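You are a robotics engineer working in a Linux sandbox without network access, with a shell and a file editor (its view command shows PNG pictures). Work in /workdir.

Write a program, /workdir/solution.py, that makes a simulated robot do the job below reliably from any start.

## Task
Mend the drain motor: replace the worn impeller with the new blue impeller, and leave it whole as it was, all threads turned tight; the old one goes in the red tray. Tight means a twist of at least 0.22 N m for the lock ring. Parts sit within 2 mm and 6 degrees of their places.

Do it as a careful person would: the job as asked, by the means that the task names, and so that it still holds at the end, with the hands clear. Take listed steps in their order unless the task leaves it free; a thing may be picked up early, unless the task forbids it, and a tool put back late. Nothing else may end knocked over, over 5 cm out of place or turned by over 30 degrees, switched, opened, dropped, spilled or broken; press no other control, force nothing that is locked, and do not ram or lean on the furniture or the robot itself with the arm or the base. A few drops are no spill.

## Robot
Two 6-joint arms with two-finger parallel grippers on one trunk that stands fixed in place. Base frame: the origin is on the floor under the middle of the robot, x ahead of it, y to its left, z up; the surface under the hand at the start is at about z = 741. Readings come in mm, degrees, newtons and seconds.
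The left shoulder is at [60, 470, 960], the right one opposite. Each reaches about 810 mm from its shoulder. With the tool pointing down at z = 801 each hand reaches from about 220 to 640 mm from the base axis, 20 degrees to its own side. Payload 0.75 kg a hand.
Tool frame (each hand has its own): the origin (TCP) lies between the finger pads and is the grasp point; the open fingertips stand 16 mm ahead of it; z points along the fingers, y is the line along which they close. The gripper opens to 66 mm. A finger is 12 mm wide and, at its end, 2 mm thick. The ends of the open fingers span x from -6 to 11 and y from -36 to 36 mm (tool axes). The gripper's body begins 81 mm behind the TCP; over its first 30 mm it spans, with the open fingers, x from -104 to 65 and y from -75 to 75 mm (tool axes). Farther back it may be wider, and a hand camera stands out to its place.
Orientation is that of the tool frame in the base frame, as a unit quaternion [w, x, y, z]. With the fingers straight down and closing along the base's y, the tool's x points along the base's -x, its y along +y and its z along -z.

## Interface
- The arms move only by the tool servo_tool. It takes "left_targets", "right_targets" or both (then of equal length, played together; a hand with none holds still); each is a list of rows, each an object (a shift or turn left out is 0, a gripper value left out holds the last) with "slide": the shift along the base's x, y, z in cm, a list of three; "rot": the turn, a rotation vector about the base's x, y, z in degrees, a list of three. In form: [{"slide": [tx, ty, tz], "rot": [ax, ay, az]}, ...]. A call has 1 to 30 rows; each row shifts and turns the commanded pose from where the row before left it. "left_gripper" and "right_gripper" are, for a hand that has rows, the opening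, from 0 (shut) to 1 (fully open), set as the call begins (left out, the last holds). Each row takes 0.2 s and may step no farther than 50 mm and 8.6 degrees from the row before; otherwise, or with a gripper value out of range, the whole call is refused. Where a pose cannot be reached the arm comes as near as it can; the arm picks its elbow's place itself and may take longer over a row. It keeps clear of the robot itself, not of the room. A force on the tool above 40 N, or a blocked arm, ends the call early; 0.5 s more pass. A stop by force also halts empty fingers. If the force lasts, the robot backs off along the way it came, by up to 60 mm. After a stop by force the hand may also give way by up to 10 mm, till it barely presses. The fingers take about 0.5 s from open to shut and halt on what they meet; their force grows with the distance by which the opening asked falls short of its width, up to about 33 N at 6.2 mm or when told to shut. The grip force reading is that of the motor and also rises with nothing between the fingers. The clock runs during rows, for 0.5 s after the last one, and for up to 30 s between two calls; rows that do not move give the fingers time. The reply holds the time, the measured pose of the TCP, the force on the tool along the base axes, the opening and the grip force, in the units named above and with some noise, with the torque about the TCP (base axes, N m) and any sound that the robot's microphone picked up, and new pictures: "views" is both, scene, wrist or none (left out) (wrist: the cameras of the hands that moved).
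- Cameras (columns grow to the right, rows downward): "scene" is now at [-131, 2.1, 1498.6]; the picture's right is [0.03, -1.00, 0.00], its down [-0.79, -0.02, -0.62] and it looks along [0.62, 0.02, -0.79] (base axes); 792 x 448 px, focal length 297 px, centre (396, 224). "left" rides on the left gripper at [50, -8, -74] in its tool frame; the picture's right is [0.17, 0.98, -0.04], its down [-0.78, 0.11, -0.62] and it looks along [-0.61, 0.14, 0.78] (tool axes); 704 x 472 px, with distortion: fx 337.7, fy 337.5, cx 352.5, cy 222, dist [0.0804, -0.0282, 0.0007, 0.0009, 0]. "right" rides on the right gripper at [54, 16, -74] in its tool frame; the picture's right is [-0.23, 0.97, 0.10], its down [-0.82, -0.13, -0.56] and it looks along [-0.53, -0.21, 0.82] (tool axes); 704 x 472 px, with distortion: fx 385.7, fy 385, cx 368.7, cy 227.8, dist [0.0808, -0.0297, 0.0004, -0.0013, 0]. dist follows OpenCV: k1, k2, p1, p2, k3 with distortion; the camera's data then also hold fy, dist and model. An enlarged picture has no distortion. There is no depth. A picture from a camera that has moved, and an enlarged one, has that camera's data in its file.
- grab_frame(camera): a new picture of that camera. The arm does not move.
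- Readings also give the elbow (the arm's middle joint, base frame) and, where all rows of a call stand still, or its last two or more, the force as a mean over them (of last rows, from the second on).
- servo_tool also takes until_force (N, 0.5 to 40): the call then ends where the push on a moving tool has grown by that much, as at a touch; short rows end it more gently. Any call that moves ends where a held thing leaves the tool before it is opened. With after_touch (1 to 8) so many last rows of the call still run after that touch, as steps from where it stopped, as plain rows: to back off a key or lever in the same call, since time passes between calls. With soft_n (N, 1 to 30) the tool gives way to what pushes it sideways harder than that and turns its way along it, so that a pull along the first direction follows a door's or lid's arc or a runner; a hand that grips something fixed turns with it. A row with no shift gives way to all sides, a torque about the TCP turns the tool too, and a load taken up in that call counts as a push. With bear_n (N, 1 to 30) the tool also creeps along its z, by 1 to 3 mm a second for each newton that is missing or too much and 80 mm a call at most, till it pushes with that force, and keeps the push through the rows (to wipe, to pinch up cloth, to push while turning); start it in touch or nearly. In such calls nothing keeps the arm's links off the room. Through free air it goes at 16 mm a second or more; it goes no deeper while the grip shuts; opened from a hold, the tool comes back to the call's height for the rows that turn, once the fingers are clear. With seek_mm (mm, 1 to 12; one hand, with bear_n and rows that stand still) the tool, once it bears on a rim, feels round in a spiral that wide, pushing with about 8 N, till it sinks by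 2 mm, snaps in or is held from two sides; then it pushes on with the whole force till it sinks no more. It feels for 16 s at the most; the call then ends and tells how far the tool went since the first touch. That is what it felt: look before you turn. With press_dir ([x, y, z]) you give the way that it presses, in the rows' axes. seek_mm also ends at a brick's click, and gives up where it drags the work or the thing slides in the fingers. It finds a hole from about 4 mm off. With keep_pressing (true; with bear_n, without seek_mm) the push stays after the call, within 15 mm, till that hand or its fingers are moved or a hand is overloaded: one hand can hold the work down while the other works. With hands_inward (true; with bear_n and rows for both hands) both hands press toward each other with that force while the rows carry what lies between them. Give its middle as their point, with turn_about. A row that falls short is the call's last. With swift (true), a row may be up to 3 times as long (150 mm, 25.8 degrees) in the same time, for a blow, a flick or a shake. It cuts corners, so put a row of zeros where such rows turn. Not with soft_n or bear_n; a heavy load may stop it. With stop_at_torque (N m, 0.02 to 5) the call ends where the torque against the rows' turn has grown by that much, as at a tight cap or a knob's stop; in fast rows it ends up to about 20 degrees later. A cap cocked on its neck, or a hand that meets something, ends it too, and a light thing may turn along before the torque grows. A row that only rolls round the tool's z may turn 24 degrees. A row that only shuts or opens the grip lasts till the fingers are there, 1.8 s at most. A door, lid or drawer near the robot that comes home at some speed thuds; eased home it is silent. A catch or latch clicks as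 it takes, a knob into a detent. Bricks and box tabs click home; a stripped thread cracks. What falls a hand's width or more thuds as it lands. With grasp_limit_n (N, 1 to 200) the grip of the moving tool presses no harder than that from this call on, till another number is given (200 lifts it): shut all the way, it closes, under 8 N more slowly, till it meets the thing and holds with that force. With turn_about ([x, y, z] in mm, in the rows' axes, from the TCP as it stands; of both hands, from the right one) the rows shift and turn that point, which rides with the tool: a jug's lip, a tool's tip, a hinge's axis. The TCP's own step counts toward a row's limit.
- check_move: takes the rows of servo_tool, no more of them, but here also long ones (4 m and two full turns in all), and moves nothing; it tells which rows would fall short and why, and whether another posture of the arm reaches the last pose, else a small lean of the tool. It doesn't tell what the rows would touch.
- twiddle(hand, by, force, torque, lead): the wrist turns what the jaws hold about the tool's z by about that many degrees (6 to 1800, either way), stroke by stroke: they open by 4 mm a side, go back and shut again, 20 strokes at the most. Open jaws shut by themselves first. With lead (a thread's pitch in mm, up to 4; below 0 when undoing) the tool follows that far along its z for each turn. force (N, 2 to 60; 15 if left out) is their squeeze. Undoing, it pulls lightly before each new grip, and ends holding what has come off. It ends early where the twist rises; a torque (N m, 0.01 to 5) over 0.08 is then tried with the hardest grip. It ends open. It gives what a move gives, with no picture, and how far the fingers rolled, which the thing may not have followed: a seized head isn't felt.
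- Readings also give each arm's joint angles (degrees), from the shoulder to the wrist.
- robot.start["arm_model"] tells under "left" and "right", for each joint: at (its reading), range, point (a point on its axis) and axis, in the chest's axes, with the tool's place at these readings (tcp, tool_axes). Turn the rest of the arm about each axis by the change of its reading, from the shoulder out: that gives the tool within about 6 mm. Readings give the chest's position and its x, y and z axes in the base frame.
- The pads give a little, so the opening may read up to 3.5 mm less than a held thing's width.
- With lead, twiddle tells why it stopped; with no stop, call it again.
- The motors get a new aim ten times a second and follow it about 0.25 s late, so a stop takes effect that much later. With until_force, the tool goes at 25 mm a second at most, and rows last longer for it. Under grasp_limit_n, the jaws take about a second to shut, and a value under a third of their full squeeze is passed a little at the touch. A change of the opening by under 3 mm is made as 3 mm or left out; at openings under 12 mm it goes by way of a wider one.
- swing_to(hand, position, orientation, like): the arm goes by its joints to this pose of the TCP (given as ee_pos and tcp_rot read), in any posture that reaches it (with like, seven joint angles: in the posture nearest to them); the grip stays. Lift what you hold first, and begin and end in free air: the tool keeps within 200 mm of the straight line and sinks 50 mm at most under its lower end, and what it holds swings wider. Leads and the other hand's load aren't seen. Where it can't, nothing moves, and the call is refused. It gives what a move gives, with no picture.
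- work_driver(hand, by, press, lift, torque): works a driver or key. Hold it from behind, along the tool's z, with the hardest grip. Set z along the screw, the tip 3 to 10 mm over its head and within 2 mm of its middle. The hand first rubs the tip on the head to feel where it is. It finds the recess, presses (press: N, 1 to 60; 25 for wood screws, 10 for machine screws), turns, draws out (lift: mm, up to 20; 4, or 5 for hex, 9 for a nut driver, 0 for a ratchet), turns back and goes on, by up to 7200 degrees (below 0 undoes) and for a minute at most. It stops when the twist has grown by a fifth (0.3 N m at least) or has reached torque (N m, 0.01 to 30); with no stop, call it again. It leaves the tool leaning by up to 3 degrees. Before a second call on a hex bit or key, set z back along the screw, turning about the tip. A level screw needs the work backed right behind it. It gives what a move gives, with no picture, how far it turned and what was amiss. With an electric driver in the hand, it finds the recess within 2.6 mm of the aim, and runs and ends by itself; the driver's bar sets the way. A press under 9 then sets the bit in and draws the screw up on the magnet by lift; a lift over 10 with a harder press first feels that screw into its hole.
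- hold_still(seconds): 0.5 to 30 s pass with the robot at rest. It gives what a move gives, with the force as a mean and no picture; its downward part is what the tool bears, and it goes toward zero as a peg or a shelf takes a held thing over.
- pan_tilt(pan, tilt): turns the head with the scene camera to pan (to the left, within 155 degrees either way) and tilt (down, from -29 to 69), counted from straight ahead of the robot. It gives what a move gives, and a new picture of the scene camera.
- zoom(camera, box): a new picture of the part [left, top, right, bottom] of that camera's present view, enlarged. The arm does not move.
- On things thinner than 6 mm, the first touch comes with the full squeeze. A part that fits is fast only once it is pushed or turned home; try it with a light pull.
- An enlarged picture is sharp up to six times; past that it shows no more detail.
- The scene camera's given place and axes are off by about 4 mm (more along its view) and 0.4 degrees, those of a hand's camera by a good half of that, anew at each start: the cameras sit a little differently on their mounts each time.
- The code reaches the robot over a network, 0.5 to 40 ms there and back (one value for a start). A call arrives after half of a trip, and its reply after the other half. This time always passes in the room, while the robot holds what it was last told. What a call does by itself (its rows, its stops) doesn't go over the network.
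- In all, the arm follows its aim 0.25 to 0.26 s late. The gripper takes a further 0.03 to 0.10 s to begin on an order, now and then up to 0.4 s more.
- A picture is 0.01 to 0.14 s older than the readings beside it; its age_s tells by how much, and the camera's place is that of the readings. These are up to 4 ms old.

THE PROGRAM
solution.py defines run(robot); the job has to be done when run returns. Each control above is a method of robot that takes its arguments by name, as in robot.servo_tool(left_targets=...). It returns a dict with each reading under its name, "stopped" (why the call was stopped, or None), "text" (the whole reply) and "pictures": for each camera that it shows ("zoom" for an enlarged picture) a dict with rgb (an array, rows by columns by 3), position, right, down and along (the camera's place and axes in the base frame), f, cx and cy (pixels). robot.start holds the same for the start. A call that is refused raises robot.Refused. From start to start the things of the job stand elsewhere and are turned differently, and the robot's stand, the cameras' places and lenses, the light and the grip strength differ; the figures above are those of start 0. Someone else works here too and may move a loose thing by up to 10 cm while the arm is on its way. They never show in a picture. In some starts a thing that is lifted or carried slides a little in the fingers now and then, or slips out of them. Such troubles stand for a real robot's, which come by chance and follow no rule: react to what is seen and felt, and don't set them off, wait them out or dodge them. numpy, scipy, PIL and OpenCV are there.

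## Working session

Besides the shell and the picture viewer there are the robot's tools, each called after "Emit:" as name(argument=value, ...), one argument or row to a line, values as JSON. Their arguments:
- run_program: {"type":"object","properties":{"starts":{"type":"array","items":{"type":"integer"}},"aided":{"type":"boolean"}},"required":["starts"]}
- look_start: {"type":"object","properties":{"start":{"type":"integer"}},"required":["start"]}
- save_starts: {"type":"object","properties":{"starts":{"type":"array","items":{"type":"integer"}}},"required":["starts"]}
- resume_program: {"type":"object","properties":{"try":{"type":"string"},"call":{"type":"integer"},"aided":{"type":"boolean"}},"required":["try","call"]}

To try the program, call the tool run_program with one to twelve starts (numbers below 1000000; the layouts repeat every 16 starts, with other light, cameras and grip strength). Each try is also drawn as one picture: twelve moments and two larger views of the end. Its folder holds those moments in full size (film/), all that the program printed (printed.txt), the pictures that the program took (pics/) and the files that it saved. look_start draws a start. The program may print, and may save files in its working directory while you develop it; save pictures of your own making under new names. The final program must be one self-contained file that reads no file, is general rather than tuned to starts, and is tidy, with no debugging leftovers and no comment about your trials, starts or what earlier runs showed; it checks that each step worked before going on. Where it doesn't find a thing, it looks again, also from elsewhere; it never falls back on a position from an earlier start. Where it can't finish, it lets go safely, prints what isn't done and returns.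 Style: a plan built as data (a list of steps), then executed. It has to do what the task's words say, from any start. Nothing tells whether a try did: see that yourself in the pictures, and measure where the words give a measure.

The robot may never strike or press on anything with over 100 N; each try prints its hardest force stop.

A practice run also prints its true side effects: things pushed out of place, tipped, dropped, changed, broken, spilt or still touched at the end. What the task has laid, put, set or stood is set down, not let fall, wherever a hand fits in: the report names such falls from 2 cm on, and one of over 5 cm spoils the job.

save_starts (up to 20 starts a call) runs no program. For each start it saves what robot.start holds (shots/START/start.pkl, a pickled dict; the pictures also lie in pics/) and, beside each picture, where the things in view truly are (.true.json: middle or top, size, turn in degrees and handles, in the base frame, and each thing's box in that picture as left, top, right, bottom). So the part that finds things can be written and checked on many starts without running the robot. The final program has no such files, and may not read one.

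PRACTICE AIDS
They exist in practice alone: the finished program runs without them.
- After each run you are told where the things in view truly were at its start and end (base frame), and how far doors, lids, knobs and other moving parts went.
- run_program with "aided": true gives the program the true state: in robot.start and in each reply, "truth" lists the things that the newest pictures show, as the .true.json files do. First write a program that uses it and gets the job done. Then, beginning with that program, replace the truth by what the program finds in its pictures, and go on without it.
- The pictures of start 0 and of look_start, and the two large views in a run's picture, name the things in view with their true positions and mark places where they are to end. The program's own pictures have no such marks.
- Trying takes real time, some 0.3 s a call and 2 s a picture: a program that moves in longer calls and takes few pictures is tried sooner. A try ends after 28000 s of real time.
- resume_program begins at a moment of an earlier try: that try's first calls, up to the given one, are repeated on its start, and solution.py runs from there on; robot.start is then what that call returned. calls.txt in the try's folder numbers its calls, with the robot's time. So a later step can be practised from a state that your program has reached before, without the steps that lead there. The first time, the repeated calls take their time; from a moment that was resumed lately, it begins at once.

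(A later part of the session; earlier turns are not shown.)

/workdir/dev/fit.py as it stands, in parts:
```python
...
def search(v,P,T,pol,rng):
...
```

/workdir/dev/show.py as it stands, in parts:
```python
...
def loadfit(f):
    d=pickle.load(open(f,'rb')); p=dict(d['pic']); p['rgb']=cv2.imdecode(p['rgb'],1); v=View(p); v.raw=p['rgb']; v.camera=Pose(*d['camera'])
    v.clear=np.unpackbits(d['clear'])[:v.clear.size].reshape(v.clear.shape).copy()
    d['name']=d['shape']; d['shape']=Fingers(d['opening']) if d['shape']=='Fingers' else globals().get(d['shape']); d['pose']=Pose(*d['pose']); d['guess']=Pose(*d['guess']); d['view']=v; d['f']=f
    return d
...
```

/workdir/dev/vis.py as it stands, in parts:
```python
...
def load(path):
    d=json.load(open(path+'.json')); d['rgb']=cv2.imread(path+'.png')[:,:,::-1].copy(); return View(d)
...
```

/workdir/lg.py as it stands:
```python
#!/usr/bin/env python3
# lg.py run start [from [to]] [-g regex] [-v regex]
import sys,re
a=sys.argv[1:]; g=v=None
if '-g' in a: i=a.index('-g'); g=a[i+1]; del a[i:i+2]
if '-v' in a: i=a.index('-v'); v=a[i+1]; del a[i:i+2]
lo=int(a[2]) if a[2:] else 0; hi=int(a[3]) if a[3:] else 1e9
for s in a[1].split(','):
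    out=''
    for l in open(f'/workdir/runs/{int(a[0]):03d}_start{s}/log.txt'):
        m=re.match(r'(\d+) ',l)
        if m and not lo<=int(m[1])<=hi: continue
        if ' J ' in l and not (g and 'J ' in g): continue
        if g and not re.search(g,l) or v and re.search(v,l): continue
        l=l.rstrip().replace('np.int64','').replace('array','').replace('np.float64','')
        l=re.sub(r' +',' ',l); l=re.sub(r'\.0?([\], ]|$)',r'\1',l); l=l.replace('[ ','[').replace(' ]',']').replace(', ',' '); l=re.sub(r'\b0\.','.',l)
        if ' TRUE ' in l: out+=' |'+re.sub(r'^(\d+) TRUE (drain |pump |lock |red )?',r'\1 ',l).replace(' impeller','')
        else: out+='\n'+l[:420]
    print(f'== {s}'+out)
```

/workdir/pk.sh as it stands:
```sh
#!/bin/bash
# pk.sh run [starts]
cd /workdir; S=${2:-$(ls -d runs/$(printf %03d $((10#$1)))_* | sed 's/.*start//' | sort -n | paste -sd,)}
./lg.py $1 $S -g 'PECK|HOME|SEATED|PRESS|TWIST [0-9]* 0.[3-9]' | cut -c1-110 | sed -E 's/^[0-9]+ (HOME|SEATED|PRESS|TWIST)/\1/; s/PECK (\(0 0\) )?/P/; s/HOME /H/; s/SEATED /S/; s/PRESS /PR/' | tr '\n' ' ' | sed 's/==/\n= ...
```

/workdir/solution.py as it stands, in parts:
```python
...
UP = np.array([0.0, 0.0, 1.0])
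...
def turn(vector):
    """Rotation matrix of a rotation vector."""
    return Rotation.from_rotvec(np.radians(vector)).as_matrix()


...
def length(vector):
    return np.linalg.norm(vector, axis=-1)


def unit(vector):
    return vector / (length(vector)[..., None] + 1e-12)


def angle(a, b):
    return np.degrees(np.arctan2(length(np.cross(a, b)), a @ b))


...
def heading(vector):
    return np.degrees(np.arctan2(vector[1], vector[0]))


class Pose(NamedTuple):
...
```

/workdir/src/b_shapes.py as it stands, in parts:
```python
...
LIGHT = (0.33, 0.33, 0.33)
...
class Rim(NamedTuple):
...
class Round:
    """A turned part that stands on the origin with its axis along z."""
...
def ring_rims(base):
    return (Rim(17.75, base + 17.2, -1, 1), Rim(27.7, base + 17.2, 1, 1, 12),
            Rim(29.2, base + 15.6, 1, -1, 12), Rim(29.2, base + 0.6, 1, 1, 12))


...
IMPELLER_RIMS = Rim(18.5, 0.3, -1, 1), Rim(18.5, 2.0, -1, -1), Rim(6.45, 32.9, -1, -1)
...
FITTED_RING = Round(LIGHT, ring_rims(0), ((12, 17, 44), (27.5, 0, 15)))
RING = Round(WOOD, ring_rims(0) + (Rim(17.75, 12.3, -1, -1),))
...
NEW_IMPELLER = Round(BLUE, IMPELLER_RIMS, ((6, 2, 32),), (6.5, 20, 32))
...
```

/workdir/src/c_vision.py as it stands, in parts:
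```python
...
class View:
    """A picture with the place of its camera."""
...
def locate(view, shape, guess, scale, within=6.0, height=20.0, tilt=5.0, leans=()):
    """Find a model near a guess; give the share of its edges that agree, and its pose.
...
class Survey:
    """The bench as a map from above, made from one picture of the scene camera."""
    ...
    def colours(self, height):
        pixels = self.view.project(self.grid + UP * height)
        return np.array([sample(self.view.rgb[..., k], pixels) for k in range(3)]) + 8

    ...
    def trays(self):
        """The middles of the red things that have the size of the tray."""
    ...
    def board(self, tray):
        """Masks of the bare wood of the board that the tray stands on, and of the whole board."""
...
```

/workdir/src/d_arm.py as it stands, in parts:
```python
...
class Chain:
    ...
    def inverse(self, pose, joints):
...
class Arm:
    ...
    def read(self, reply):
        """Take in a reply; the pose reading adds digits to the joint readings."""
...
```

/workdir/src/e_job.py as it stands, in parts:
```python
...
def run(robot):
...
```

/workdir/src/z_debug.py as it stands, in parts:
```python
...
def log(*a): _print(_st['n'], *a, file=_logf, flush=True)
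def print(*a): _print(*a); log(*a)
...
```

```bash
cd /workdir && cat > dev/b3.py <<'EOF'
import json,glob,sys,re
for f in ('a_head','b_shapes','c_vision'): exec(open(f'/workdir/src/{f}.py').read())
out=[]
for d in sys.argv[1:]:
    d,k=(d.split(':')+['2'])[:2]
    T=np.array(eval(re.search(r'TRUE red tray (\[.*?\])',open(d+'/log.txt').read())[1]))
    f=sorted(glob.glob(d+'/pics/*zoom.png'))[int(k)]
    p=json.load(open(f[:-3]+'json')); p['rgb']=cv2.imread(f)[...,::-1]
    S=Survey(View(p),T[2]-11); bare,board=S.board(S.trays()[0])
    im=np.ascontiguousarray((S.colours(0)-8).transpose(1,2,0).clip(0,255).astype(np.uint8))
    im[bare&~ndimage.binary_erosion(bare)]=(0,255,0)
    for y,c in ((470,(0,0,255)),(-470,(255,0,255))):
        im[np.abs(length(S.grid[...,:2]-[60,y])-560)<1.2]=c
    out.append(im[::-1,::-1,::-1])
while len(out)%2 and len(out)>1: out.append(out[0]*0)
cv2.imwrite('pics/b3.png',np.vstack([np.hstack(out[i:i+2]) for i in range(0,len(out),2)]))
EOF
python3 dev/b3.py runs/040_start42 runs/040_start42:4 runs/040_start33 runs/040_start35
```

```text
(no output)
```

View /workdir/pics/b3.png

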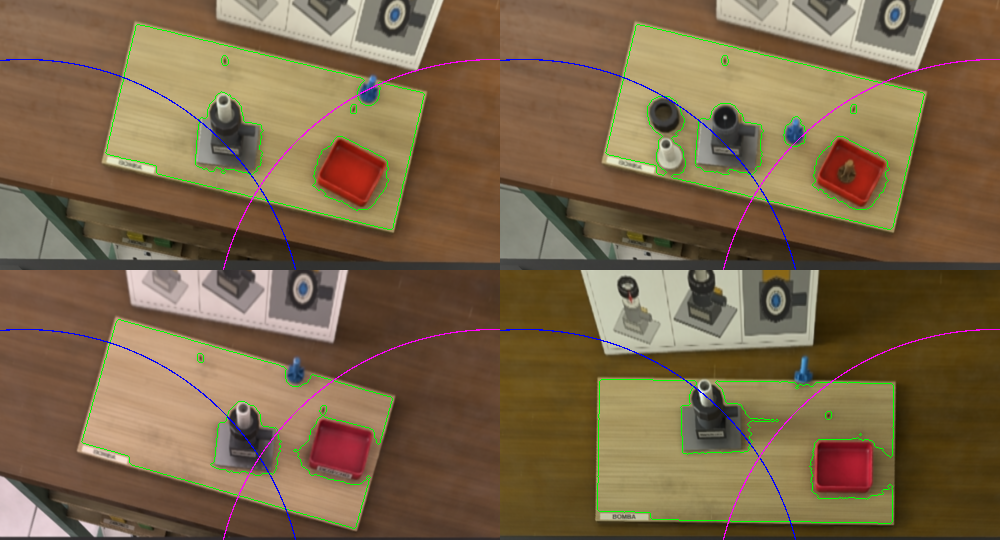

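```bash
cd /workdir && ./pk.sh 40 | cut -c1-420; ./lg.py 40 34 -g 'Trouble|RING' | head -24
```

```text
== 32 243 P[1 -.1 -4.7] H[1.2 -.1 -.4] PR[-0 -.3 -.5] 23.7 296 P[.4 0 -2.4] 307 P[.6 -.2 -6] H[1.1 -.2 .1] S[.7 -.7 .2] 0 343 P[-.8 -.3 -4.6] H[.1 -.2 -.1] TWIST 146 .45 .13 
== 33 236 P[.6 -0 -5.6] H[.8 .1 .1] PR[1 .3 -.1] 18.3 285 P[-1.1 .3 -5.2] H[1 .4 .7] S[.3 -.5 .5] 0 321 P[-.7 -.4 -4.9] H[-.4 -.3 1.7] TWIST 110 .37 .08 
== 34 262 P[.7 .1 -1.7] 276 P[.4 .2 -3.7] H[.6 .2 -.1] PR[1.7 .6 -.1] 23.4 335 P[.4 -.3 -5.6] H[.9 -.1 -.1] S[.5 -.2 .4] .2 374 P[-1 -.5 -6.7] H[-.8 -.4 -.1] TWIST 150 .43 .1 
== 35 216 P[.5 .1 -2.3] 236 P[.3 .3 -5.7] H[.5 .5 -.2] PR[.9 -.1 -0] 20.3 286 P[0 1.3 -4.6] H[.5 1.4 .6] S[.9 .8 .6] .4 328 P[.2 -.4 -6.8] H[.4 -.3 -.2] TWIST 242 .46 .11 
== 36 239 P[.9 .1 -5.4] H[1 .4 -.6] PR[.8 .2 -.8] 24.1 287 P[.7 -0 -5] H[.8 .2 .6] S[.6 -1.4 .8] .8 328 P[-.7 -.2 -4.7] H[-.9 -.3 -.1] TWIST 76 .37 .06 
== 37 244 P[.4 .1 -5.8] H[1.1 .4 -1] PR[1.6 .2 .1] 19.6 300 P[.9 .8 -5.7] H[1.4 .8 .4] S[1 -.3 .6] .3 350 P[.6 .4 -5.2] H[.8 -.3 .9] TWIST 122 .49 .08 
== 38 259 P[.5 .3 -2.6] 269 P[2 .2 -2.4] 280 P(-.9 0) [.2 .9 -2.9] H[.6 .7 12.5] PR[.8 1.3 11.7] 20.2 346 P[.8 .3 -2.6] 358 P[2.2 -.4 -.8] 369 P(-.9 0) [.4 -0 -5.4] H[.2 .2 -.2] PR[0 .2 -.4] 23.5 419 P[-.7 .6 -5.5] H[.5 .3 .5] S[.5 -.2 -0] .1 460 P[-.2 .4 -5.9] H[-0 .4 .7] TWIST 268 .37 .12 
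== 39 226 P[.6 .4 -2] 241 P[1.1 .2 -4.2] H[1.2 .5 .2] PR[1.8 .8 .4] 17 293 P[-.2 .2 -5.1] H[1.5 .5 .3] S[.5 -.3 -.1] .2 345 P[-0 .9 -4.4] H[-.1 .5 1.1] TWIST 238 .37 .11 
== 40 250 P[.8 .3 -4.1] H[.8 .1 -.6] PR[-.1 -.4 -.3] 23.9 303 P[-1.1 .2 -4.3] H[.8 .1 .4] S[.5 -.2 1.1] .6 346 P[-1.4 .2 -4.6] H[-.8 -0 1.3] TWIST 284 .4 .1 
== 41 258 P[.6 -0 -4.3] H[.9 0 -1.6] PR[.4 -.1 -.2] 28.7 308 P[.2 .2 -5.6] H[1.2 .3 .2] S[.8 -.6 .1] .2 348 P[1.1 .1 -2] 359 P[-.2 .2 -4.9] H[-.4 .1 0] TWIST 110 .43 .09 
== 42 
== 43 242 P[.7 -.2 -6.5] H[1.1 -0 -1.5] PR[1.2 -.3 -1.2] 22.7 292 P[.2 .1 -6.8] H[1.8 .1 -.9] S[.8 0 .2] 0 330 P[-.8 -1.1 -4.3] H[-.5 -.8 2.4] TWIST 148 .44 .13 
== 34
36 fit 16 FITTED_RING .48 [363.1 88.3 811.1] d [.1 -.1 .2] tilt [-.1 .2]
36 RING height 62.3
51 fit 18 FITTED_RING .33 [362.6 88.6 812.8] d [.3 -.2 .6] tilt [-0 .1]
51 RING height 64
62 fit 20 FITTED_RING .34 [362.6 88.5 814.3] d [.1 -.2 1.1] tilt [-0 .2]
62 RING height 65.5
75 fit 22 FITTED_RING .29 [362.8 89.7 815.7] d [0 -.3 .7] tilt [-.1 .2]
75 RING height 66.9
86 fit 24 FITTED_RING .25 [362.9 89.9 816.7] d [0 -.6 .5] tilt [-.1 .1]
86 Trouble in 'unscrew the lock ring and set it aside': the lock ring is not seen where it should be
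102 fit 29 FITTED_RING .27 [365.6 89.5 819.5] d [2.7 -.9 3.3] tilt [-0 .2]
102 RING height 71
115 fit 30 RING .53 [361.5 91.2 861.2] d [-.7 2.2 -2.9] tilt [1.2 .7]
348 fit 52 RING .40 [305.8 210.1 751.4] d [-.1 -.3 -1] tilt [.2 0]
350 fit 53 RING .48 [305.9 210.2 751.3] d [.1 0 -.1] tilt [-.1 .2]
357 fit 54 RING .60 [308.8 207.9 772.6] d [0 .8 .2] tilt [-.5 -.7]
362 fit 55 RING .47 [315.9 142.6 860.5] d [-.1 -.2 .2] tilt [0 .2]
367 fit 57 RING .56 [360.8 87.7 833.2] d [.1 -.1 -.2] tilt [.1 .1]
382 fit 60 FITTED_RING .54 [359.8 88.1 816.2] d [.3 .2 .1] tilt [-0 .1]
382 RING height 67.5
384 fit 62 FITTED_RING .33 [359.9 88 816.9] d [.4 0 .7] tilt [.1 0]
384 RING height 68.2
447 fit 64 FITTED_RING .35 [360.2 87.8 815.2] d [.4 .1 .4] tilt [.2 0]
```

```bash
cd /workdir && cat > dev/q.py <<'EOF'
import sys,re,glob,collections,numpy as np
ds=sorted(sum((glob.glob(f'/workdir/runs/{int(r):03d}_*') for r in sys.argv[1:]),[]))
names=['WHOLE_MOTOR','COVERED_MOTOR','OPEN_MOTOR','BARE_MOTOR','FITTED_RING','RING','COVER','NEW_IMPELLER','Fingers']
print(names)
for d in ds:
    q=collections.defaultdict(list)
    for m in re.finditer(r'fit \d+ (\w+) ([\d.]+)',open(d+'/log.txt').read()): q[m[1]].append(float(m[2]))
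    print(d[14:].replace('_start','/'),' '.join(f'{100*min(q[n]):.0f}/{100*np.median(q[n]):.0f}' if q[n] else '-' for n in names))
EOF
python3 dev/q.py 37 38 39 40; cat dev/show.py | head -30; python3 dev/show.py runs/040_start34/fits/086_024* runs/040_start34/fits/102_029* runs/040_start34/fits/036_016*  runs/040_start34/fits/382_060*
```

```text
['WHOLE_MOTOR', 'COVERED_MOTOR', 'OPEN_MOTOR', 'BARE_MOTOR', 'FITTED_RING', 'RING', 'COVER', 'NEW_IMPELLER', 'Fingers']
037/11 63/66 60/77 41/52 48/52 36/45 39/49 51/64 55/66 71/75
037/12 67/72 61/75 58/58 61/61 42/55 44/56 53/70 52/62 54/66
037/13 72/74 14/78 36/60 66/66 36/50 43/53 53/64 48/57 79/84
037/14 69/74 77/82 53/64 61/61 37/52 53/58 58/72 14/63 67/78
037/15 70/77 68/82 62/62 67/67 40/56 53/58 53/65 56/61 74/82
037/16 64/68 61/75 54/56 55/55 37/50 43/53 53/62 52/60 71/77
037/18 57/64 65/74 51/51 59/59 34/49 49/56 57/68 54/60 66/73
037/4 70/76 64/77 55/56 64/64 42/55 39/54 59/68 53/63 75/76
038/19 67/70 61/81 55/56 67/67 28/51 41/60 53/66 51/66 58/77
038/21 63/68 55/70 45/46 48/48 37/47 33/47 49/60 57/63 68/77
039/28 65/71 75/85 59/59 61/61 45/56 45/49 67/74 47/61 56/67
039/29 63/67 63/80 66/68 67/67 37/58 35/47 68/72 56/60 59/69
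040/32 70/72 73/86 48/54 53/53 44/52 55/59 56/71 57/59 60/78
040/33 62/72 67/82 60/64 63/63 42/50 54/57 50/66 58/64 77/83
040/34 50/58 49/57 22/41 19/46 25/34 40/50 46/52 46/55 59/65
040/35 54/59 54/62 41/45 49/52 30/40 44/50 45/56 54/60 52/70
040/36 71/76 67/80 63/63 59/59 50/59 46/50 50/70 54/61 75/81
040/37 61/65 53/71 42/50 50/50 38/50 28/46 55/59 52/67 54/60
040/38 65/69 11/74 36/46 33/51 40/53 41/50 58/70 40/61 61/71
040/39 59/70 64/77 55/60 55/55 48/54 3/58 50/66 47/58 73/82
040/40 56/60 59/72 42/51 54/54 45/57 46/53 49/64 44/59 77/80
040/41 67/70 63/80 50/52 62/62 38/44 48/55 50/68 34/66 73/81
040/42 70/76 12/70 29/32 59/62 54/58 50/50 62/62 54/68 73/86
040/43 50/66 52/70 42/51 49/49 30/40 33/56 45/58 24/60 64/76
import sys,pickle,glob
for f in ('a_head','b_shapes','c_vision'): exec(open(f'/workdir/src/{f}.py').read())
np.set_printoptions(precision=2,suppress=True,linewidth=200)
def loadfit(f):
    d=pickle.load(open(f,'rb')); p=dict(d['pic']); p['rgb']=cv2.imdecode(p['rgb'],1); v=View(p); v.raw=p['rgb']; v.camera=Pose(*d['camera'])
    v.clear=np.unpackbits(d['clear'])[:v.clear.size].reshape(v.clear.shape).copy()
    d['name']=d['shape']; d['shape']=Fingers(d['opening']) if d['shape']=='Fingers' else globals().get(d['shape']); d['pose']=Pose(*d['pose']); d['guess']=Pose(*d['guess']); d['view']=v; d['f']=f
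    return d
def overlay(d,size=380,full=False):
    v=d['view']; P,n=v.outline(d['shape'],d['pose'],d['scale']); uv=v.project(P)
    e,found,clear=nearest_edges(v,v.rgb@np.float32(d['shape'].tone),P,n,2); good=(found>0.2)&(length(e-uv)<0.8)
    c=(uv.min(0)+uv.max(0))/2; h=(uv.max(0)-uv.min(0)).max()/2+20
    if full: c=v.centre; h=v.rgb.shape[1]/2
    k=size/2/h; M=np.array([[k,0,size/2-k*c[0]],[0,k,size/2-k*c[1]]])
    im=(255*(v.raw[...,::-1]/255.)**0.7).astype(np.uint8); im[(v.clear>0)&(cv2.erode(v.clear,None)==0)]=(255,0,255)
    im=cv2.warpAffine(im,M,(size,size),flags=cv2.INTER_CUBIC)
    for p,g,cl in zip(uv,good,clear):
        if cl: cv2.circle(im,tuple(np.round((M@[*p,1])*16).astype(int).tolist()),20,(0,255,0) if g else (0,0,255),-1,cv2.LINE_AA,4)
    cv2.putText(im,d['f'].split('_start')[-1].replace('fits/','')[:-4][:26]+' %.2f'%d['q'],(2,12),0,0.42,(0,255,255),1,cv2.LINE_AA)
    return im
def sheet(ims,cols=4,out='/workdir/pics/m.png'):
    ims=ims+[ims[0]*0]*(-len(ims)%cols); cv2.imwrite(out,np.vstack([np.hstack(ims[i:i+cols]) for i in range(0,len(ims),cols)]))
if __name__=='__main__':
    fs=[a for a in sys.argv[1:] if a[0]!='-']; D=[loadfit(f) for f in fs]
    if '-r' in sys.argv:
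        for d in D: d['q'],d['pose']=locate(d['view'],d['shape'],d['guess'],d['scale'],*d['a'],**d['k'])
    sheet([overlay(d,380 if len(D)<9 else 280,'-f' in sys.argv) for d in D],min(4,len(D)) if len(D)<9 else 5)
```

View /workdir/pics/m.png

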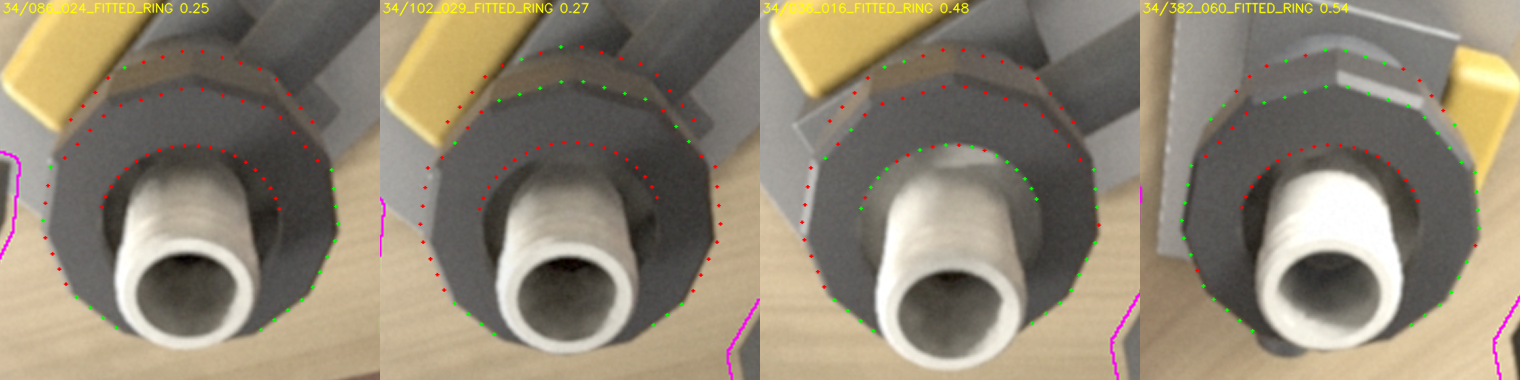

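```bash
cd /workdir && nproc && cat > dev/fr.py <<'EOF'
import sys,glob; sys.path.insert(0,'/workdir/dev')
from show import *
from multiprocessing import Pool
sol=((12, 17, 44), (27.5, 0, 15))
R=ring_rims(0)
flip=(R[0]._replace(outward=1),)+R[1:]
MIX=(1.2,0.4,-0.4)
V={'base':[FITTED_RING],
   'flip':[FITTED_RING,Round(LIGHT,flip,sol)],
   'noinner':[Round(LIGHT,R[1:],sol)],
   'mix':[Round(MIX,R,sol),Round(MIX,flip,sol)],
   'mix2':[Round((2,0.5,-1),R,sol),Round((2,.5,-1),flip,sol)],
   'mixno':[Round((2,.5,-1),R[1:],sol)],
   }
def one(f):
    d=loadfit(f); T=d['truth']; o=[]
    log=open(f.split('fits/')[0]+'log.txt').read()
    import re
    level=float(re.findall(r'CAL \[ *\S+ +\S+ +([\d.]+)',log)[-1])
    h=(T['lock ring'][0][2]-T['drain motor'][0][2])/d['scale']+27.7
    for k,ss in V.items():
        q,p=max((locate(d['view'],s,d['guess'],d['scale'],*d['a'],**d['k']) for s in ss),key=lambda x:x[0])
        o.append([q,(p.at[2]-level)/d['scale']-h,(heading(p.axes[:,0])-T['lock ring'][1]+15)%30-15,length((p.at-d['guess'].at)[:2]),(p.at[2]-level)/d['scale']])
    return o
if __name__=='__main__':
    fs=sorted(f for r in ('037','038','039','040') for f in glob.glob(f'/workdir/runs/{r}_*/fits/*FITTED_RING.pkl'))
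    A=np.array(Pool().map(one,fs)); pickle.dump((fs,A),open('/tmp/fr.pkl','wb'))
    print(len(fs))
    for i,k in enumerate(V):
        a=A[:,i]; print(k,'q',np.percentile(a[:,0],[0,2,50]),'h',np.percentile(a[:,1],[0,2,50,98,100]),'sd %.2f'%a[:,1].std(),'yaw',np.percentile(np.abs(a[:,2]),[2,50,98]),'xy',np.percentile(a[:,3],[50,98,100]))
EOF
time OMP_NUM_THREADS=1 python3 dev/fr.py
```

```text
2
272
base q [0.25 0.31 0.51] h [-1.85 -0.37  0.58  2.38  3.86] sd 0.67 yaw [0.01 0.32 1.07] xy [0.39 1.21 2.84]
flip q [0.29 0.33 0.52] h [-1.85 -0.37  0.57  2.17  3.58] sd 0.62 yaw [0.01 0.32 1.07] xy [0.39 1.02 2.49]
noinner q [0.29 0.35 0.52] h [-1.89 -0.36  0.59  3.54  4.1 ] sd 0.89 yaw [0.02 0.31 1.17] xy [0.41 2.54 2.85]
mix q [0.29 0.36 0.54] h [-1.84 -0.38  0.55  2.06  3.52] sd 0.60 yaw [0.02 0.29 1.11] xy [0.39 1.08 2.44]
mix2 q [0.33 0.35 0.56] h [-1.82 -0.37  0.56  2.21  3.58] sd 0.64 yaw [0.01 0.29 1.1 ] xy [0.37 1.16 2.96]
mixno q [0.35 0.37 0.53] h [-1.83 -0.39  0.62  3.72  5.22] sd 1.05 yaw [0.01 0.32 1.06] xy [0.44 2.76 3.2 ]
real	1m18.979s
user	2m34.806s
sys	0m0.714s
```

```bash
cd /workdir && python3 - <<'EOF'
import pickle,numpy as np,collections
np.set_printoptions(precision=2,suppress=True,linewidth=200)
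fs,A=pickle.load(open('/tmp/fr.pkl','rb'))
a=A[:,3]
bad=[f for f,x in zip(fs,a) if abs(x[1]-.55)>1.3]
for f,x in zip(fs,a):
    if abs(x[1]-.55)>1.3: print(f[14:-16],x)
g=collections.defaultdict(list)
for f,x in zip(fs,a): g[f.split('/')[3]].append(x[4])
print(np.array([[v[0],v[-1]] for v in g.values()]).T-62)
import subprocess; subprocess.run(['python3','dev/show.py',*bad[:8]])
EOF
```

```text
037_start12/fits/024_015 [ 0.7   2.91  0.47  0.19 65.17]
037_start13/fits/046_017 [ 0.57  2.23 -0.97  0.51 64.98]
037_start13/fits/057_019 [ 0.52  2.43 -0.48  0.05 67.18]
037_start13/fits/074_021 [ 0.47  2.21 -1.13  0.07 67.96]
037_start13/fits/364_061 [ 0.52  1.99 -1.1   0.46 69.75]
037_start13/fits/366_063 [ 0.43  2.11 -1.04  0.53 69.87]
039_start28/fits/024_015 [ 0.61 -1.81 -0.8   0.06 59.26]
039_start29/fits/024_015 [ 0.62 -1.84  0.14  0.11 59.63]
040_start35/fits/073_022 [ 0.35  3.52  0.71  2.44 70.34]
[[ 0.44  3.17  1.24  0.47  0.46 -0.09  0.07  0.87  0.22  0.36 -2.74 -2.37  0.11  0.46  0.31  0.05  1.08  0.6   0.41  0.6   0.5   0.49 -0.71  0.67]
 [ 0.46  0.26  1.16  0.46  0.37  0.2  -0.03  0.93  0.42  0.64  0.02 -0.11  0.25  0.51 -0.01  0.13  0.89  0.88  0.11  0.15  0.69  0.17  5.92  0.28]]
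```

View /workdir/pics/m.png

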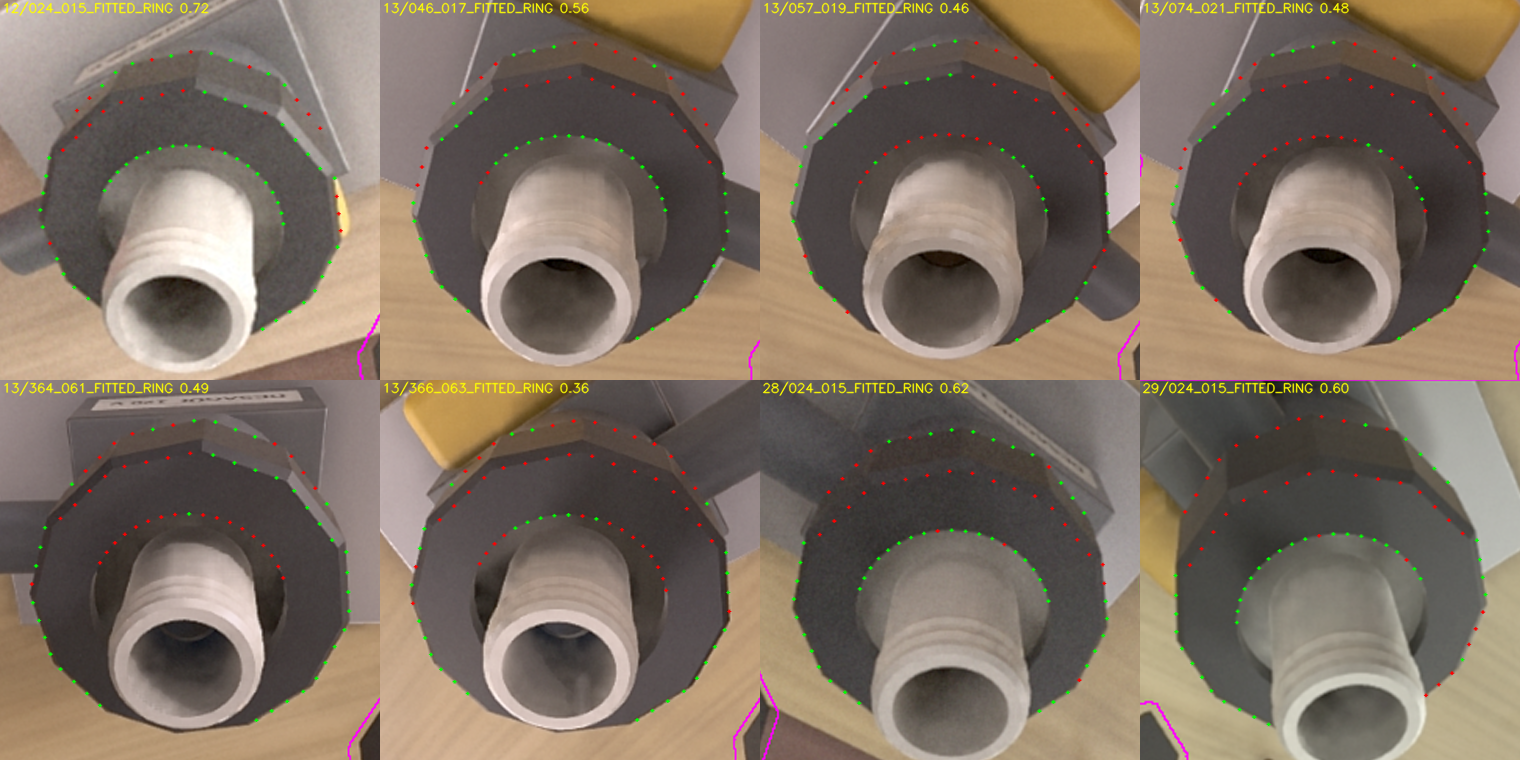

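```bash
cd /workdir && ./lg.py 40 38 270 305 -v 'Fingers' | cut -c1-200; python3 dev/show.py $(for r in 040_start37 038_start21 040_start43 039_start29; do grep -E 'fit [0-9]+ RING 0\.(2|3[0-6])' runs/$r/log.txt | awk -v r=$r '{printf "runs/%s/fits/%03d_%03d_RING.pkl ", r,$1,$3}'; done)
```

```text
== 38 |270 blue [418 69 853] -170 3
270 move rise l [421.2 69.4 870.6] at [420.9 69.7 869.6] F -4 w 11.3 |271 blue [431 54 855] -170 4
271 move travel l [434.8 54.2 870.6] at [434.8 53.8 871.7] F -1 w 11.3
272 fit 42 NEW_IMPELLER .61 [433 56.5 838.3] d [-.7 .4 .5] tilt [-.4 -.8]
272 held [2.7 .2 33.4] [.2 -1.8 0]
272 fit 43 BARE_MOTOR .49 [418.7 72.4 752.7] d [-.1 -.4 -.3] tilt [-0 0] |273 blue [417 68 850] -170 5
273 move engage l [421 69.5 865.7] at [421 68.2 866.5] F -1 w 11.3 |274 blue [417 69 843] -170 5
274 move engage l [420.4 70.1 860.6] at [420.3 69.2 859.8] F 0 w 11.3 |275 blue [416 71 844] -170 5 |276 blue [417 70 844] -170 5
276 trim 2 [-0 -1.1 4.2] [.1 -.2 4.5] |277 blue [416 71 839] -170 5
277 move engage l [420.4 70.1 857] at [419.5 70.8 856.1] F -1 w 11.3 |278 blue [416 69 838] -170 5
278 move engage l [420.4 70.1 854] at [420 69.7 855.1] F 2 w 11.3 |279 blue [418 70 837] -170 5
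279 move engage l [420.4 70.2 851] at [421.3 70.1 853.3] F 4 w 11.3 |280 blue [418 70 836] -170 4
280 move engage l [419.9 70.2 848] at [421.6 70.1 852.7] F 6 w 11.3
280 PECK (-.9 0) [.2 .9 -2.9]
281 move fit l [421 69.5 849.7] at [421.7 70 852.7] F 1 w 11.3 |282 blue [418 69 836] -170 4
282 move fit l [420.5 69.1 846.7] at [421.4 69.4 852.5] F 4 w 11.3 |283 blue [418 70 832] -169 5
283 move fit l [420.3 69.1 843.7] at [421.6 69.8 849.2] F 7 w 11.3
284 move fit l [419.8 68.9 840.7] at [421.7 69.6 849.2] F 7 w 11.3
284 HOME [.6 .7 12.5] |285 blue [418 69 832] -169 5
287 move let_go l [422 69.4 881] at [421.9 69.4 879.8] F -4 w 28.3
288 move press_impeller l [421.4 69.4 879.5] at [421.4 69.3 879.8] F -1 w 28.3
290 move press_impeller l [421.4 69.4 871.9] at [421.9 69 873.5] F 3 w 0
291 move press_impeller l [421.4 69.4 870.5] at [421.2 69.5 870.9] F 2 w 0
292 move press_impeller l [421.4 69.4 867.5] at [420.9 70 868.1] F 2 w 0 |293 blue [418 69 832] -169 8
293 move press_impeller l [421.4 69.4 864.5] at [422.2 69.9 866] F 4 w 0 |294 blue [419 69 832] -169 10
294 move press_impeller l [421.2 69.2 861.5] at [423 69.6 865.7] F 10 w 0 |295 blue [419 69 831] -169 9
295 move press_impeller l [420.3 69.1 858.5] at [422.9 69.9 865.5] F 9 w 0
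296 move press_impeller l [419.3 68.8 855.5] at [422.9 69.9 865.4] F 10 w 0
297 move press_impeller l [418.3 68.5 852.5] at [422.8 69.8 865.4] F 15 w 0 |298 motor [417 70 788] -94 0
298 move press_impeller l [417.3 68.3 849.5] at [422.7 69.9 865.3] F 16 w 0
299 move press_impeller l [416.4 67.9 846.5] at [422.6 70 865.2] F 20 w 0
299 PRESS [.8 1.3 11.7] 20.2
301 move press_impeller l [421.4 69.4 871.5] at [420.9 70.1 871.8] F -1 w 0
303 fit 44 OPEN_MOTOR .46 [418.9 72.9 752.7] d [.2 .5 -.4] tilt [0 0]
303 Trouble in 'push the blue impeller onto the shaft': the blue impeller does not sit in its place
303 STEP free the hands and look again
```

View /workdir/pics/m.png

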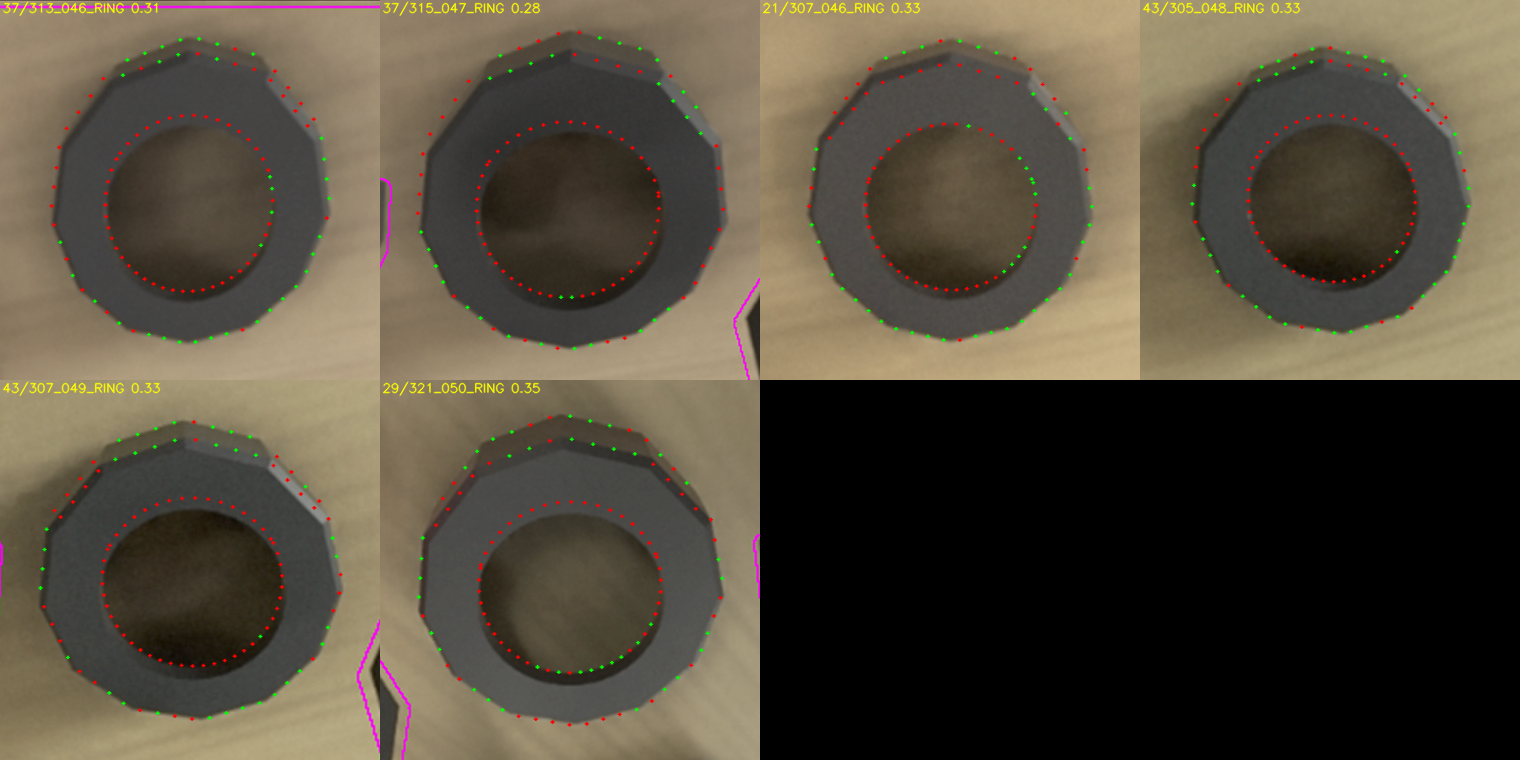

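```bash
cd /workdir && cat > dev/lr.py <<'EOF'
import sys,glob,re; sys.path.insert(0,'/workdir/dev')
from show import *
from multiprocessing import Pool
R=ring_rims(0); far=Rim(17.75, 12.3, -1, -1)
MIX=(1.2,0.4,-0.4)
dark=(Rim(17.75,17.2,1),)+R[1:]
V={'base':RING,'chroma':Round((2,0,-2),R+(far,)),'darkmix':Round(MIX,dark),'darklight':Round(LIGHT,dark),'mix':Round(MIX,R+(far,))}
def one(f):
    d=loadfit(f); T=d['truth']; o=[]
    log=open(f.split('fits/')[0]+'log.txt').read()
    level=float(re.findall(r'CAL \[ *\S+ +\S+ +([\d.]+)',log)[-1])
    h=(T['lock ring'][0][2]-T['drain motor'][0][2])+27.7*d['scale']
    for k,s in V.items():
        q,p=locate(d['view'],s,d['guess'],d['scale'],*d['a'],**d['k'])
        o.append([q,p.at[2]-level-h,angle(p.axis,UP)-T['lock ring'][2],h])
    return o
if __name__=='__main__':
    fs=sorted(f for r in ('037','038','039','040') for f in glob.glob(f'/workdir/runs/{r}_*/fits/*[0-9]_RING.pkl'))
    A=np.array(Pool().map(one,fs)); pickle.dump((fs,A),open('/tmp/lr.pkl','wb'))
    ok=A[:,:,0].max(1)>0.25; print(len(fs),A[~ok][:,:,0])
    for name,sel in (('lying',A[:,0,3]<5),('held',A[:,0,3]>=5)):
      B=A[ok&sel]
      for ix in ([0],[1],[2],[3],[4],[0,1],[0,2],[0,3],[2,4],[0,1,2]):
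        a=B[np.arange(len(B)),np.array(ix)[B[:,ix,0].argmax(1)]]
        print(name,ix,'q',np.percentile(a[:,0],[0,5,50]),'h',np.percentile(a[:,1],[0,5,50,95,100]),'tilt',np.percentile(a[:,2],[0,50,95,100]))
EOF
OMP_NUM_THREADS=1 python3 dev/lr.py; ./lg.py 40 38 235 270 -g 'TRUE blue|fit|held|PECK' | cut -c1-260
```

```text
145 [[0.03 0.03 0.05 0.02 0.06]]
lying [0] q [0.28 0.33 0.46] h [-1.67 -1.11  0.19  1.28  1.57] tilt [0.07 0.46 5.69 6.78]
lying [1] q [0.29 0.41 0.48] h [-1.27 -1.15  0.22  1.23  1.24] tilt [0.09 0.51 0.98 6.38]
lying [2] q [0.33 0.44 0.57] h [-1.22 -1.08  0.37  1.29  1.48] tilt [0.07 0.4  0.88 6.09]
lying [3] q [0.48 0.51 0.58] h [-1.21 -1.1   0.43  1.31  1.52] tilt [0.06 0.41 0.82 0.95]
lying [4] q [0.3  0.36 0.45] h [-2.16 -1.09  0.38  1.34  1.52] tilt [0.08 0.4  5.68 6.26]
lying [0, 1] q [0.35 0.41 0.5 ] h [-1.27 -1.15  0.22  1.23  1.31] tilt [0.07 0.5  1.03 5.7 ]
lying [0, 2] q [0.34 0.45 0.57] h [-1.22 -1.08  0.37  1.28  1.48] tilt [0.07 0.4  0.86 5.66]
lying [0, 3] q [0.48 0.51 0.59] h [-1.21 -1.1   0.43  1.31  1.52] tilt [0.08 0.42 0.83 0.95]
lying [2, 4] q [0.36 0.44 0.57] h [-1.22 -1.08  0.37  1.29  1.48] tilt [0.07 0.4  0.86 5.67]
lying [0, 1, 2] q [0.41 0.46 0.57] h [-1.22 -1.12  0.23  1.28  1.48] tilt [0.07 0.41 0.86 0.89]
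held [0] q [0.39 0.47 0.56] h [-0.98 -0.33  0.51  1.53  2.02] tilt [-0.91  0.2   0.83  1.64]
held [1] q [0.27 0.3  0.41] h [-1.01 -0.41  0.48  1.53  1.86] tilt [-0.9   0.28  1.06  2.68]
held [2] q [0.28 0.36 0.45] h [-0.93 -0.45  0.43  1.54  2.03] tilt [-0.92  0.25  1.46  8.45]
held [3] q [0.36 0.4  0.46] h [-0.93 -0.34  0.44  1.56  2.04] tilt [-0.91  0.25  1.15  9.89]
held [4] q [0.47 0.52 0.6 ] h [-0.95 -0.31  0.51  1.56  2.07] tilt [-0.88  0.19  0.92  1.61]
held [0, 1] q [0.39 0.47 0.56] h [-0.98 -0.33  0.51  1.53  2.02] tilt [-0.91  0.2   0.83  1.5 ]
held [0, 2] q [0.39 0.47 0.56] h [-0.98 -0.33  0.49  1.52  2.02] tilt [-0.91  0.22  0.98  1.64]
held [0, 3] q [0.39 0.47 0.56] h [-0.98 -0.33  0.49  1.53  2.02] tilt [-0.91  0.22  1.08  1.64]
held [2, 4] q [0.47 0.52 0.6 ] h [-0.95 -0.31  0.51  1.56  2.07] tilt [-0.88  0.19  0.92  1.61]
held [0, 1, 2] q [0.39 0.47 0.56] h [-0.98 -0.33  0.49  1.52  2.02] tilt [-0.91  0.22  0.98  1.5 ]
== 38
235 fit 35 NEW_IMPELLER .53 [310.2 4.8 752.7] d [2.9 -2.5 -1.5] tilt [-.7 -.5]
237 fit 36 NEW_IMPELLER .53 [310 4.6 753.1] d [-.2 -.2 .4] tilt [-.8 -.7] |240 blue [308 3 770] 175 1 |241 blue [308 4 783] 175 1
242 fit 37 NEW_IMPELLER .84 [309.7 7.3 767] d [.1 .5 .6] tilt [-.9 -.1]
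242 held [1.6 -.4 33.2] [.5 -1.7 0] |243 blue [307 5 878] 175 1 |244 blue [307 6 876] 175 1 |245 blue [436 58 883] -171 1 |246 blue [435 54 853] -171 1
247 fit 38 NEW_IMPELLER .55 [436.7 56.8 837] d [.3 .4 -.4] tilt [.2 .2]
247 held [1.7 0 33.6] [.6 -1.4 0]
247 fit 39 BARE_MOTOR .52 [418.7 72.7 753] d [-2.8 -1.2 -.1] tilt [-0 0] |248 blue [416 72 845] -171 2 |249 blue [414 71 840] -171 1 |250 blue [416 70 840] -171 1 |252 blue [418 70 840] -172 1 |253 blue [417 70 840] -172 1 |254 blue [416 71 840] -172 1 |255 bl
259 PECK (0 0) [.5 .3 -2.6] |260 blue [418 69 854] -171 0 |261 blue [431 53 856] -171 1
262 fit 40 NEW_IMPELLER .56 [433.2 55.7 838.6] d [.1 .4 -.4] tilt [.1 0]
262 held [2 .4 33.9] [.5 -.9 0]
262 fit 41 BARE_MOTOR .48 [418.8 72.8 752.8] d [.1 .1 -.3] tilt [-0 0] |263 blue [417 69 850] -171 0 |264 blue [417 70 846] -171 1 |265 blue [417 69 844] -171 1 |266 blue [417 69 839] -171 1 |267 blue [417 69 838] -171 1 |268 blue [417 70 837] -171 1 |269 blue
269 PECK (0 0) [2 .2 -2.4] |270 blue [418 69 853] -170 3
```

```bash
cd /workdir && python3 dev/show.py runs/040_start38/fits/{247_038,262_040,272_042}* runs/040_start38/fits/272_043*
```

```text
(no output)
```

View /workdir/pics/m.png

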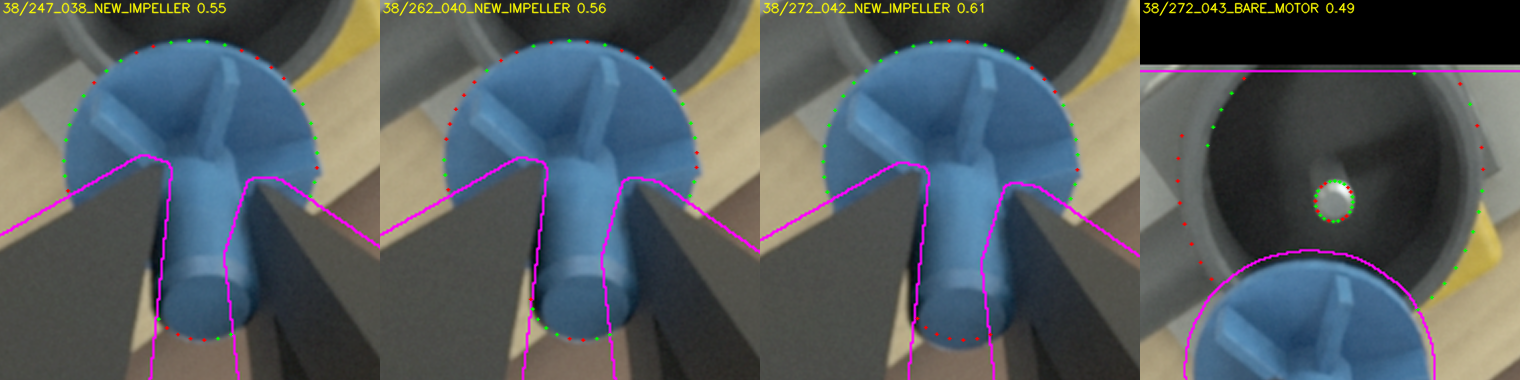

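```bash
cd /workdir && cat > dev/hi.py <<'EOF'
import sys,glob,re; sys.path.insert(0,'/workdir/dev')
from show import *
from multiprocessing import Pool
from dataclasses import replace
I=IMPELLER_RIMS
V={'base':NEW_IMPELLER,'x2':replace(NEW_IMPELLER,rims=I+I[2:]),'x3':replace(NEW_IMPELLER,rims=I+I[2:]*2)}
def one(f):
    d=loadfit(f); T=d['truth']; o=[]
    for k,s in V.items():
        q,p=locate(d['view'],s,d['guess'],d['scale'],*d['a'],**d['k'])
        r=[]
        if 'height' in d['k']:
            for a in (6,-6,12,-12):
                piv=Pose(UP*26); g=d['guess']; y=g.axes.T@d['view'].camera.axes[:,0]; y[2]=0
                q2,p2=locate(d['view'],s,g@piv@Pose(np.zeros(3),turn(unit(y)*a))@piv.inverse(),d['scale'],*d['a'],**d['k'])
                r.append(angle(p2.axis,p.axis))
        o.append([q,angle(p.axis,UP)-T['blue impeller'][2],'height' in d['k'],*(r or [0]*4)])
    return o
if __name__=='__main__':
    fs=sorted(f for r in ('037','038','039','040') for f in glob.glob(f'/workdir/runs/{r}_*/fits/*NEW_IMPELLER.pkl') if 't42' not in f)
    A=np.array(Pool().map(one,fs))
    ok=A[:,:,0].max(1)>0.3; print(len(fs),A[~ok][:,:,0].tolist())
    for name,sel in (('lying',A[:,0,2]<1),('held',A[:,0,2]>=1)):
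      for i,k in enumerate(V):
        a=A[ok&sel,i]; print(name,k,len(a),'q',np.percentile(a[:,0],[0,5,50]),'tilt',np.percentile(a[:,1],[0,5,50,95,100]),'miss',(a[:,3:]>1.5).sum(0))
EOF
OMP_NUM_THREADS=1 python3 dev/hi.py
```

```text
167 [[0.13853854997959317, 0.21014009818430085, 0.16278350542252296], [0.2360403488759963, 0.25033835426870293, 0.23825253731460472]]
lying base 89 q [0.4  0.47 0.58] tilt [-4.58 -3.12  1.15  3.16  3.48] miss [0 0 0 0]
lying x2 89 q [0.35 0.45 0.6 ] tilt [-4.87 -3.21  1.16  3.15  3.65] miss [0 0 0 0]
lying x3 89 q [0.36 0.47 0.6 ] tilt [-5.84 -3.65  1.16  3.08 14.55] miss [0 0 0 0]
held base 76 q [0.34 0.55 0.66] tilt [-3.45 -2.77 -0.03  1.6   2.75] miss [ 4  9  8 18]
held x2 76 q [0.29 0.53 0.67] tilt [-3.25 -2.53 -0.08  1.65  2.76] miss [ 2  5  7 16]
held x3 76 q [0.29 0.52 0.68] tilt [-4.71 -2.66 -0.1   1.57  3.07] miss [ 3  7 10 14]
```

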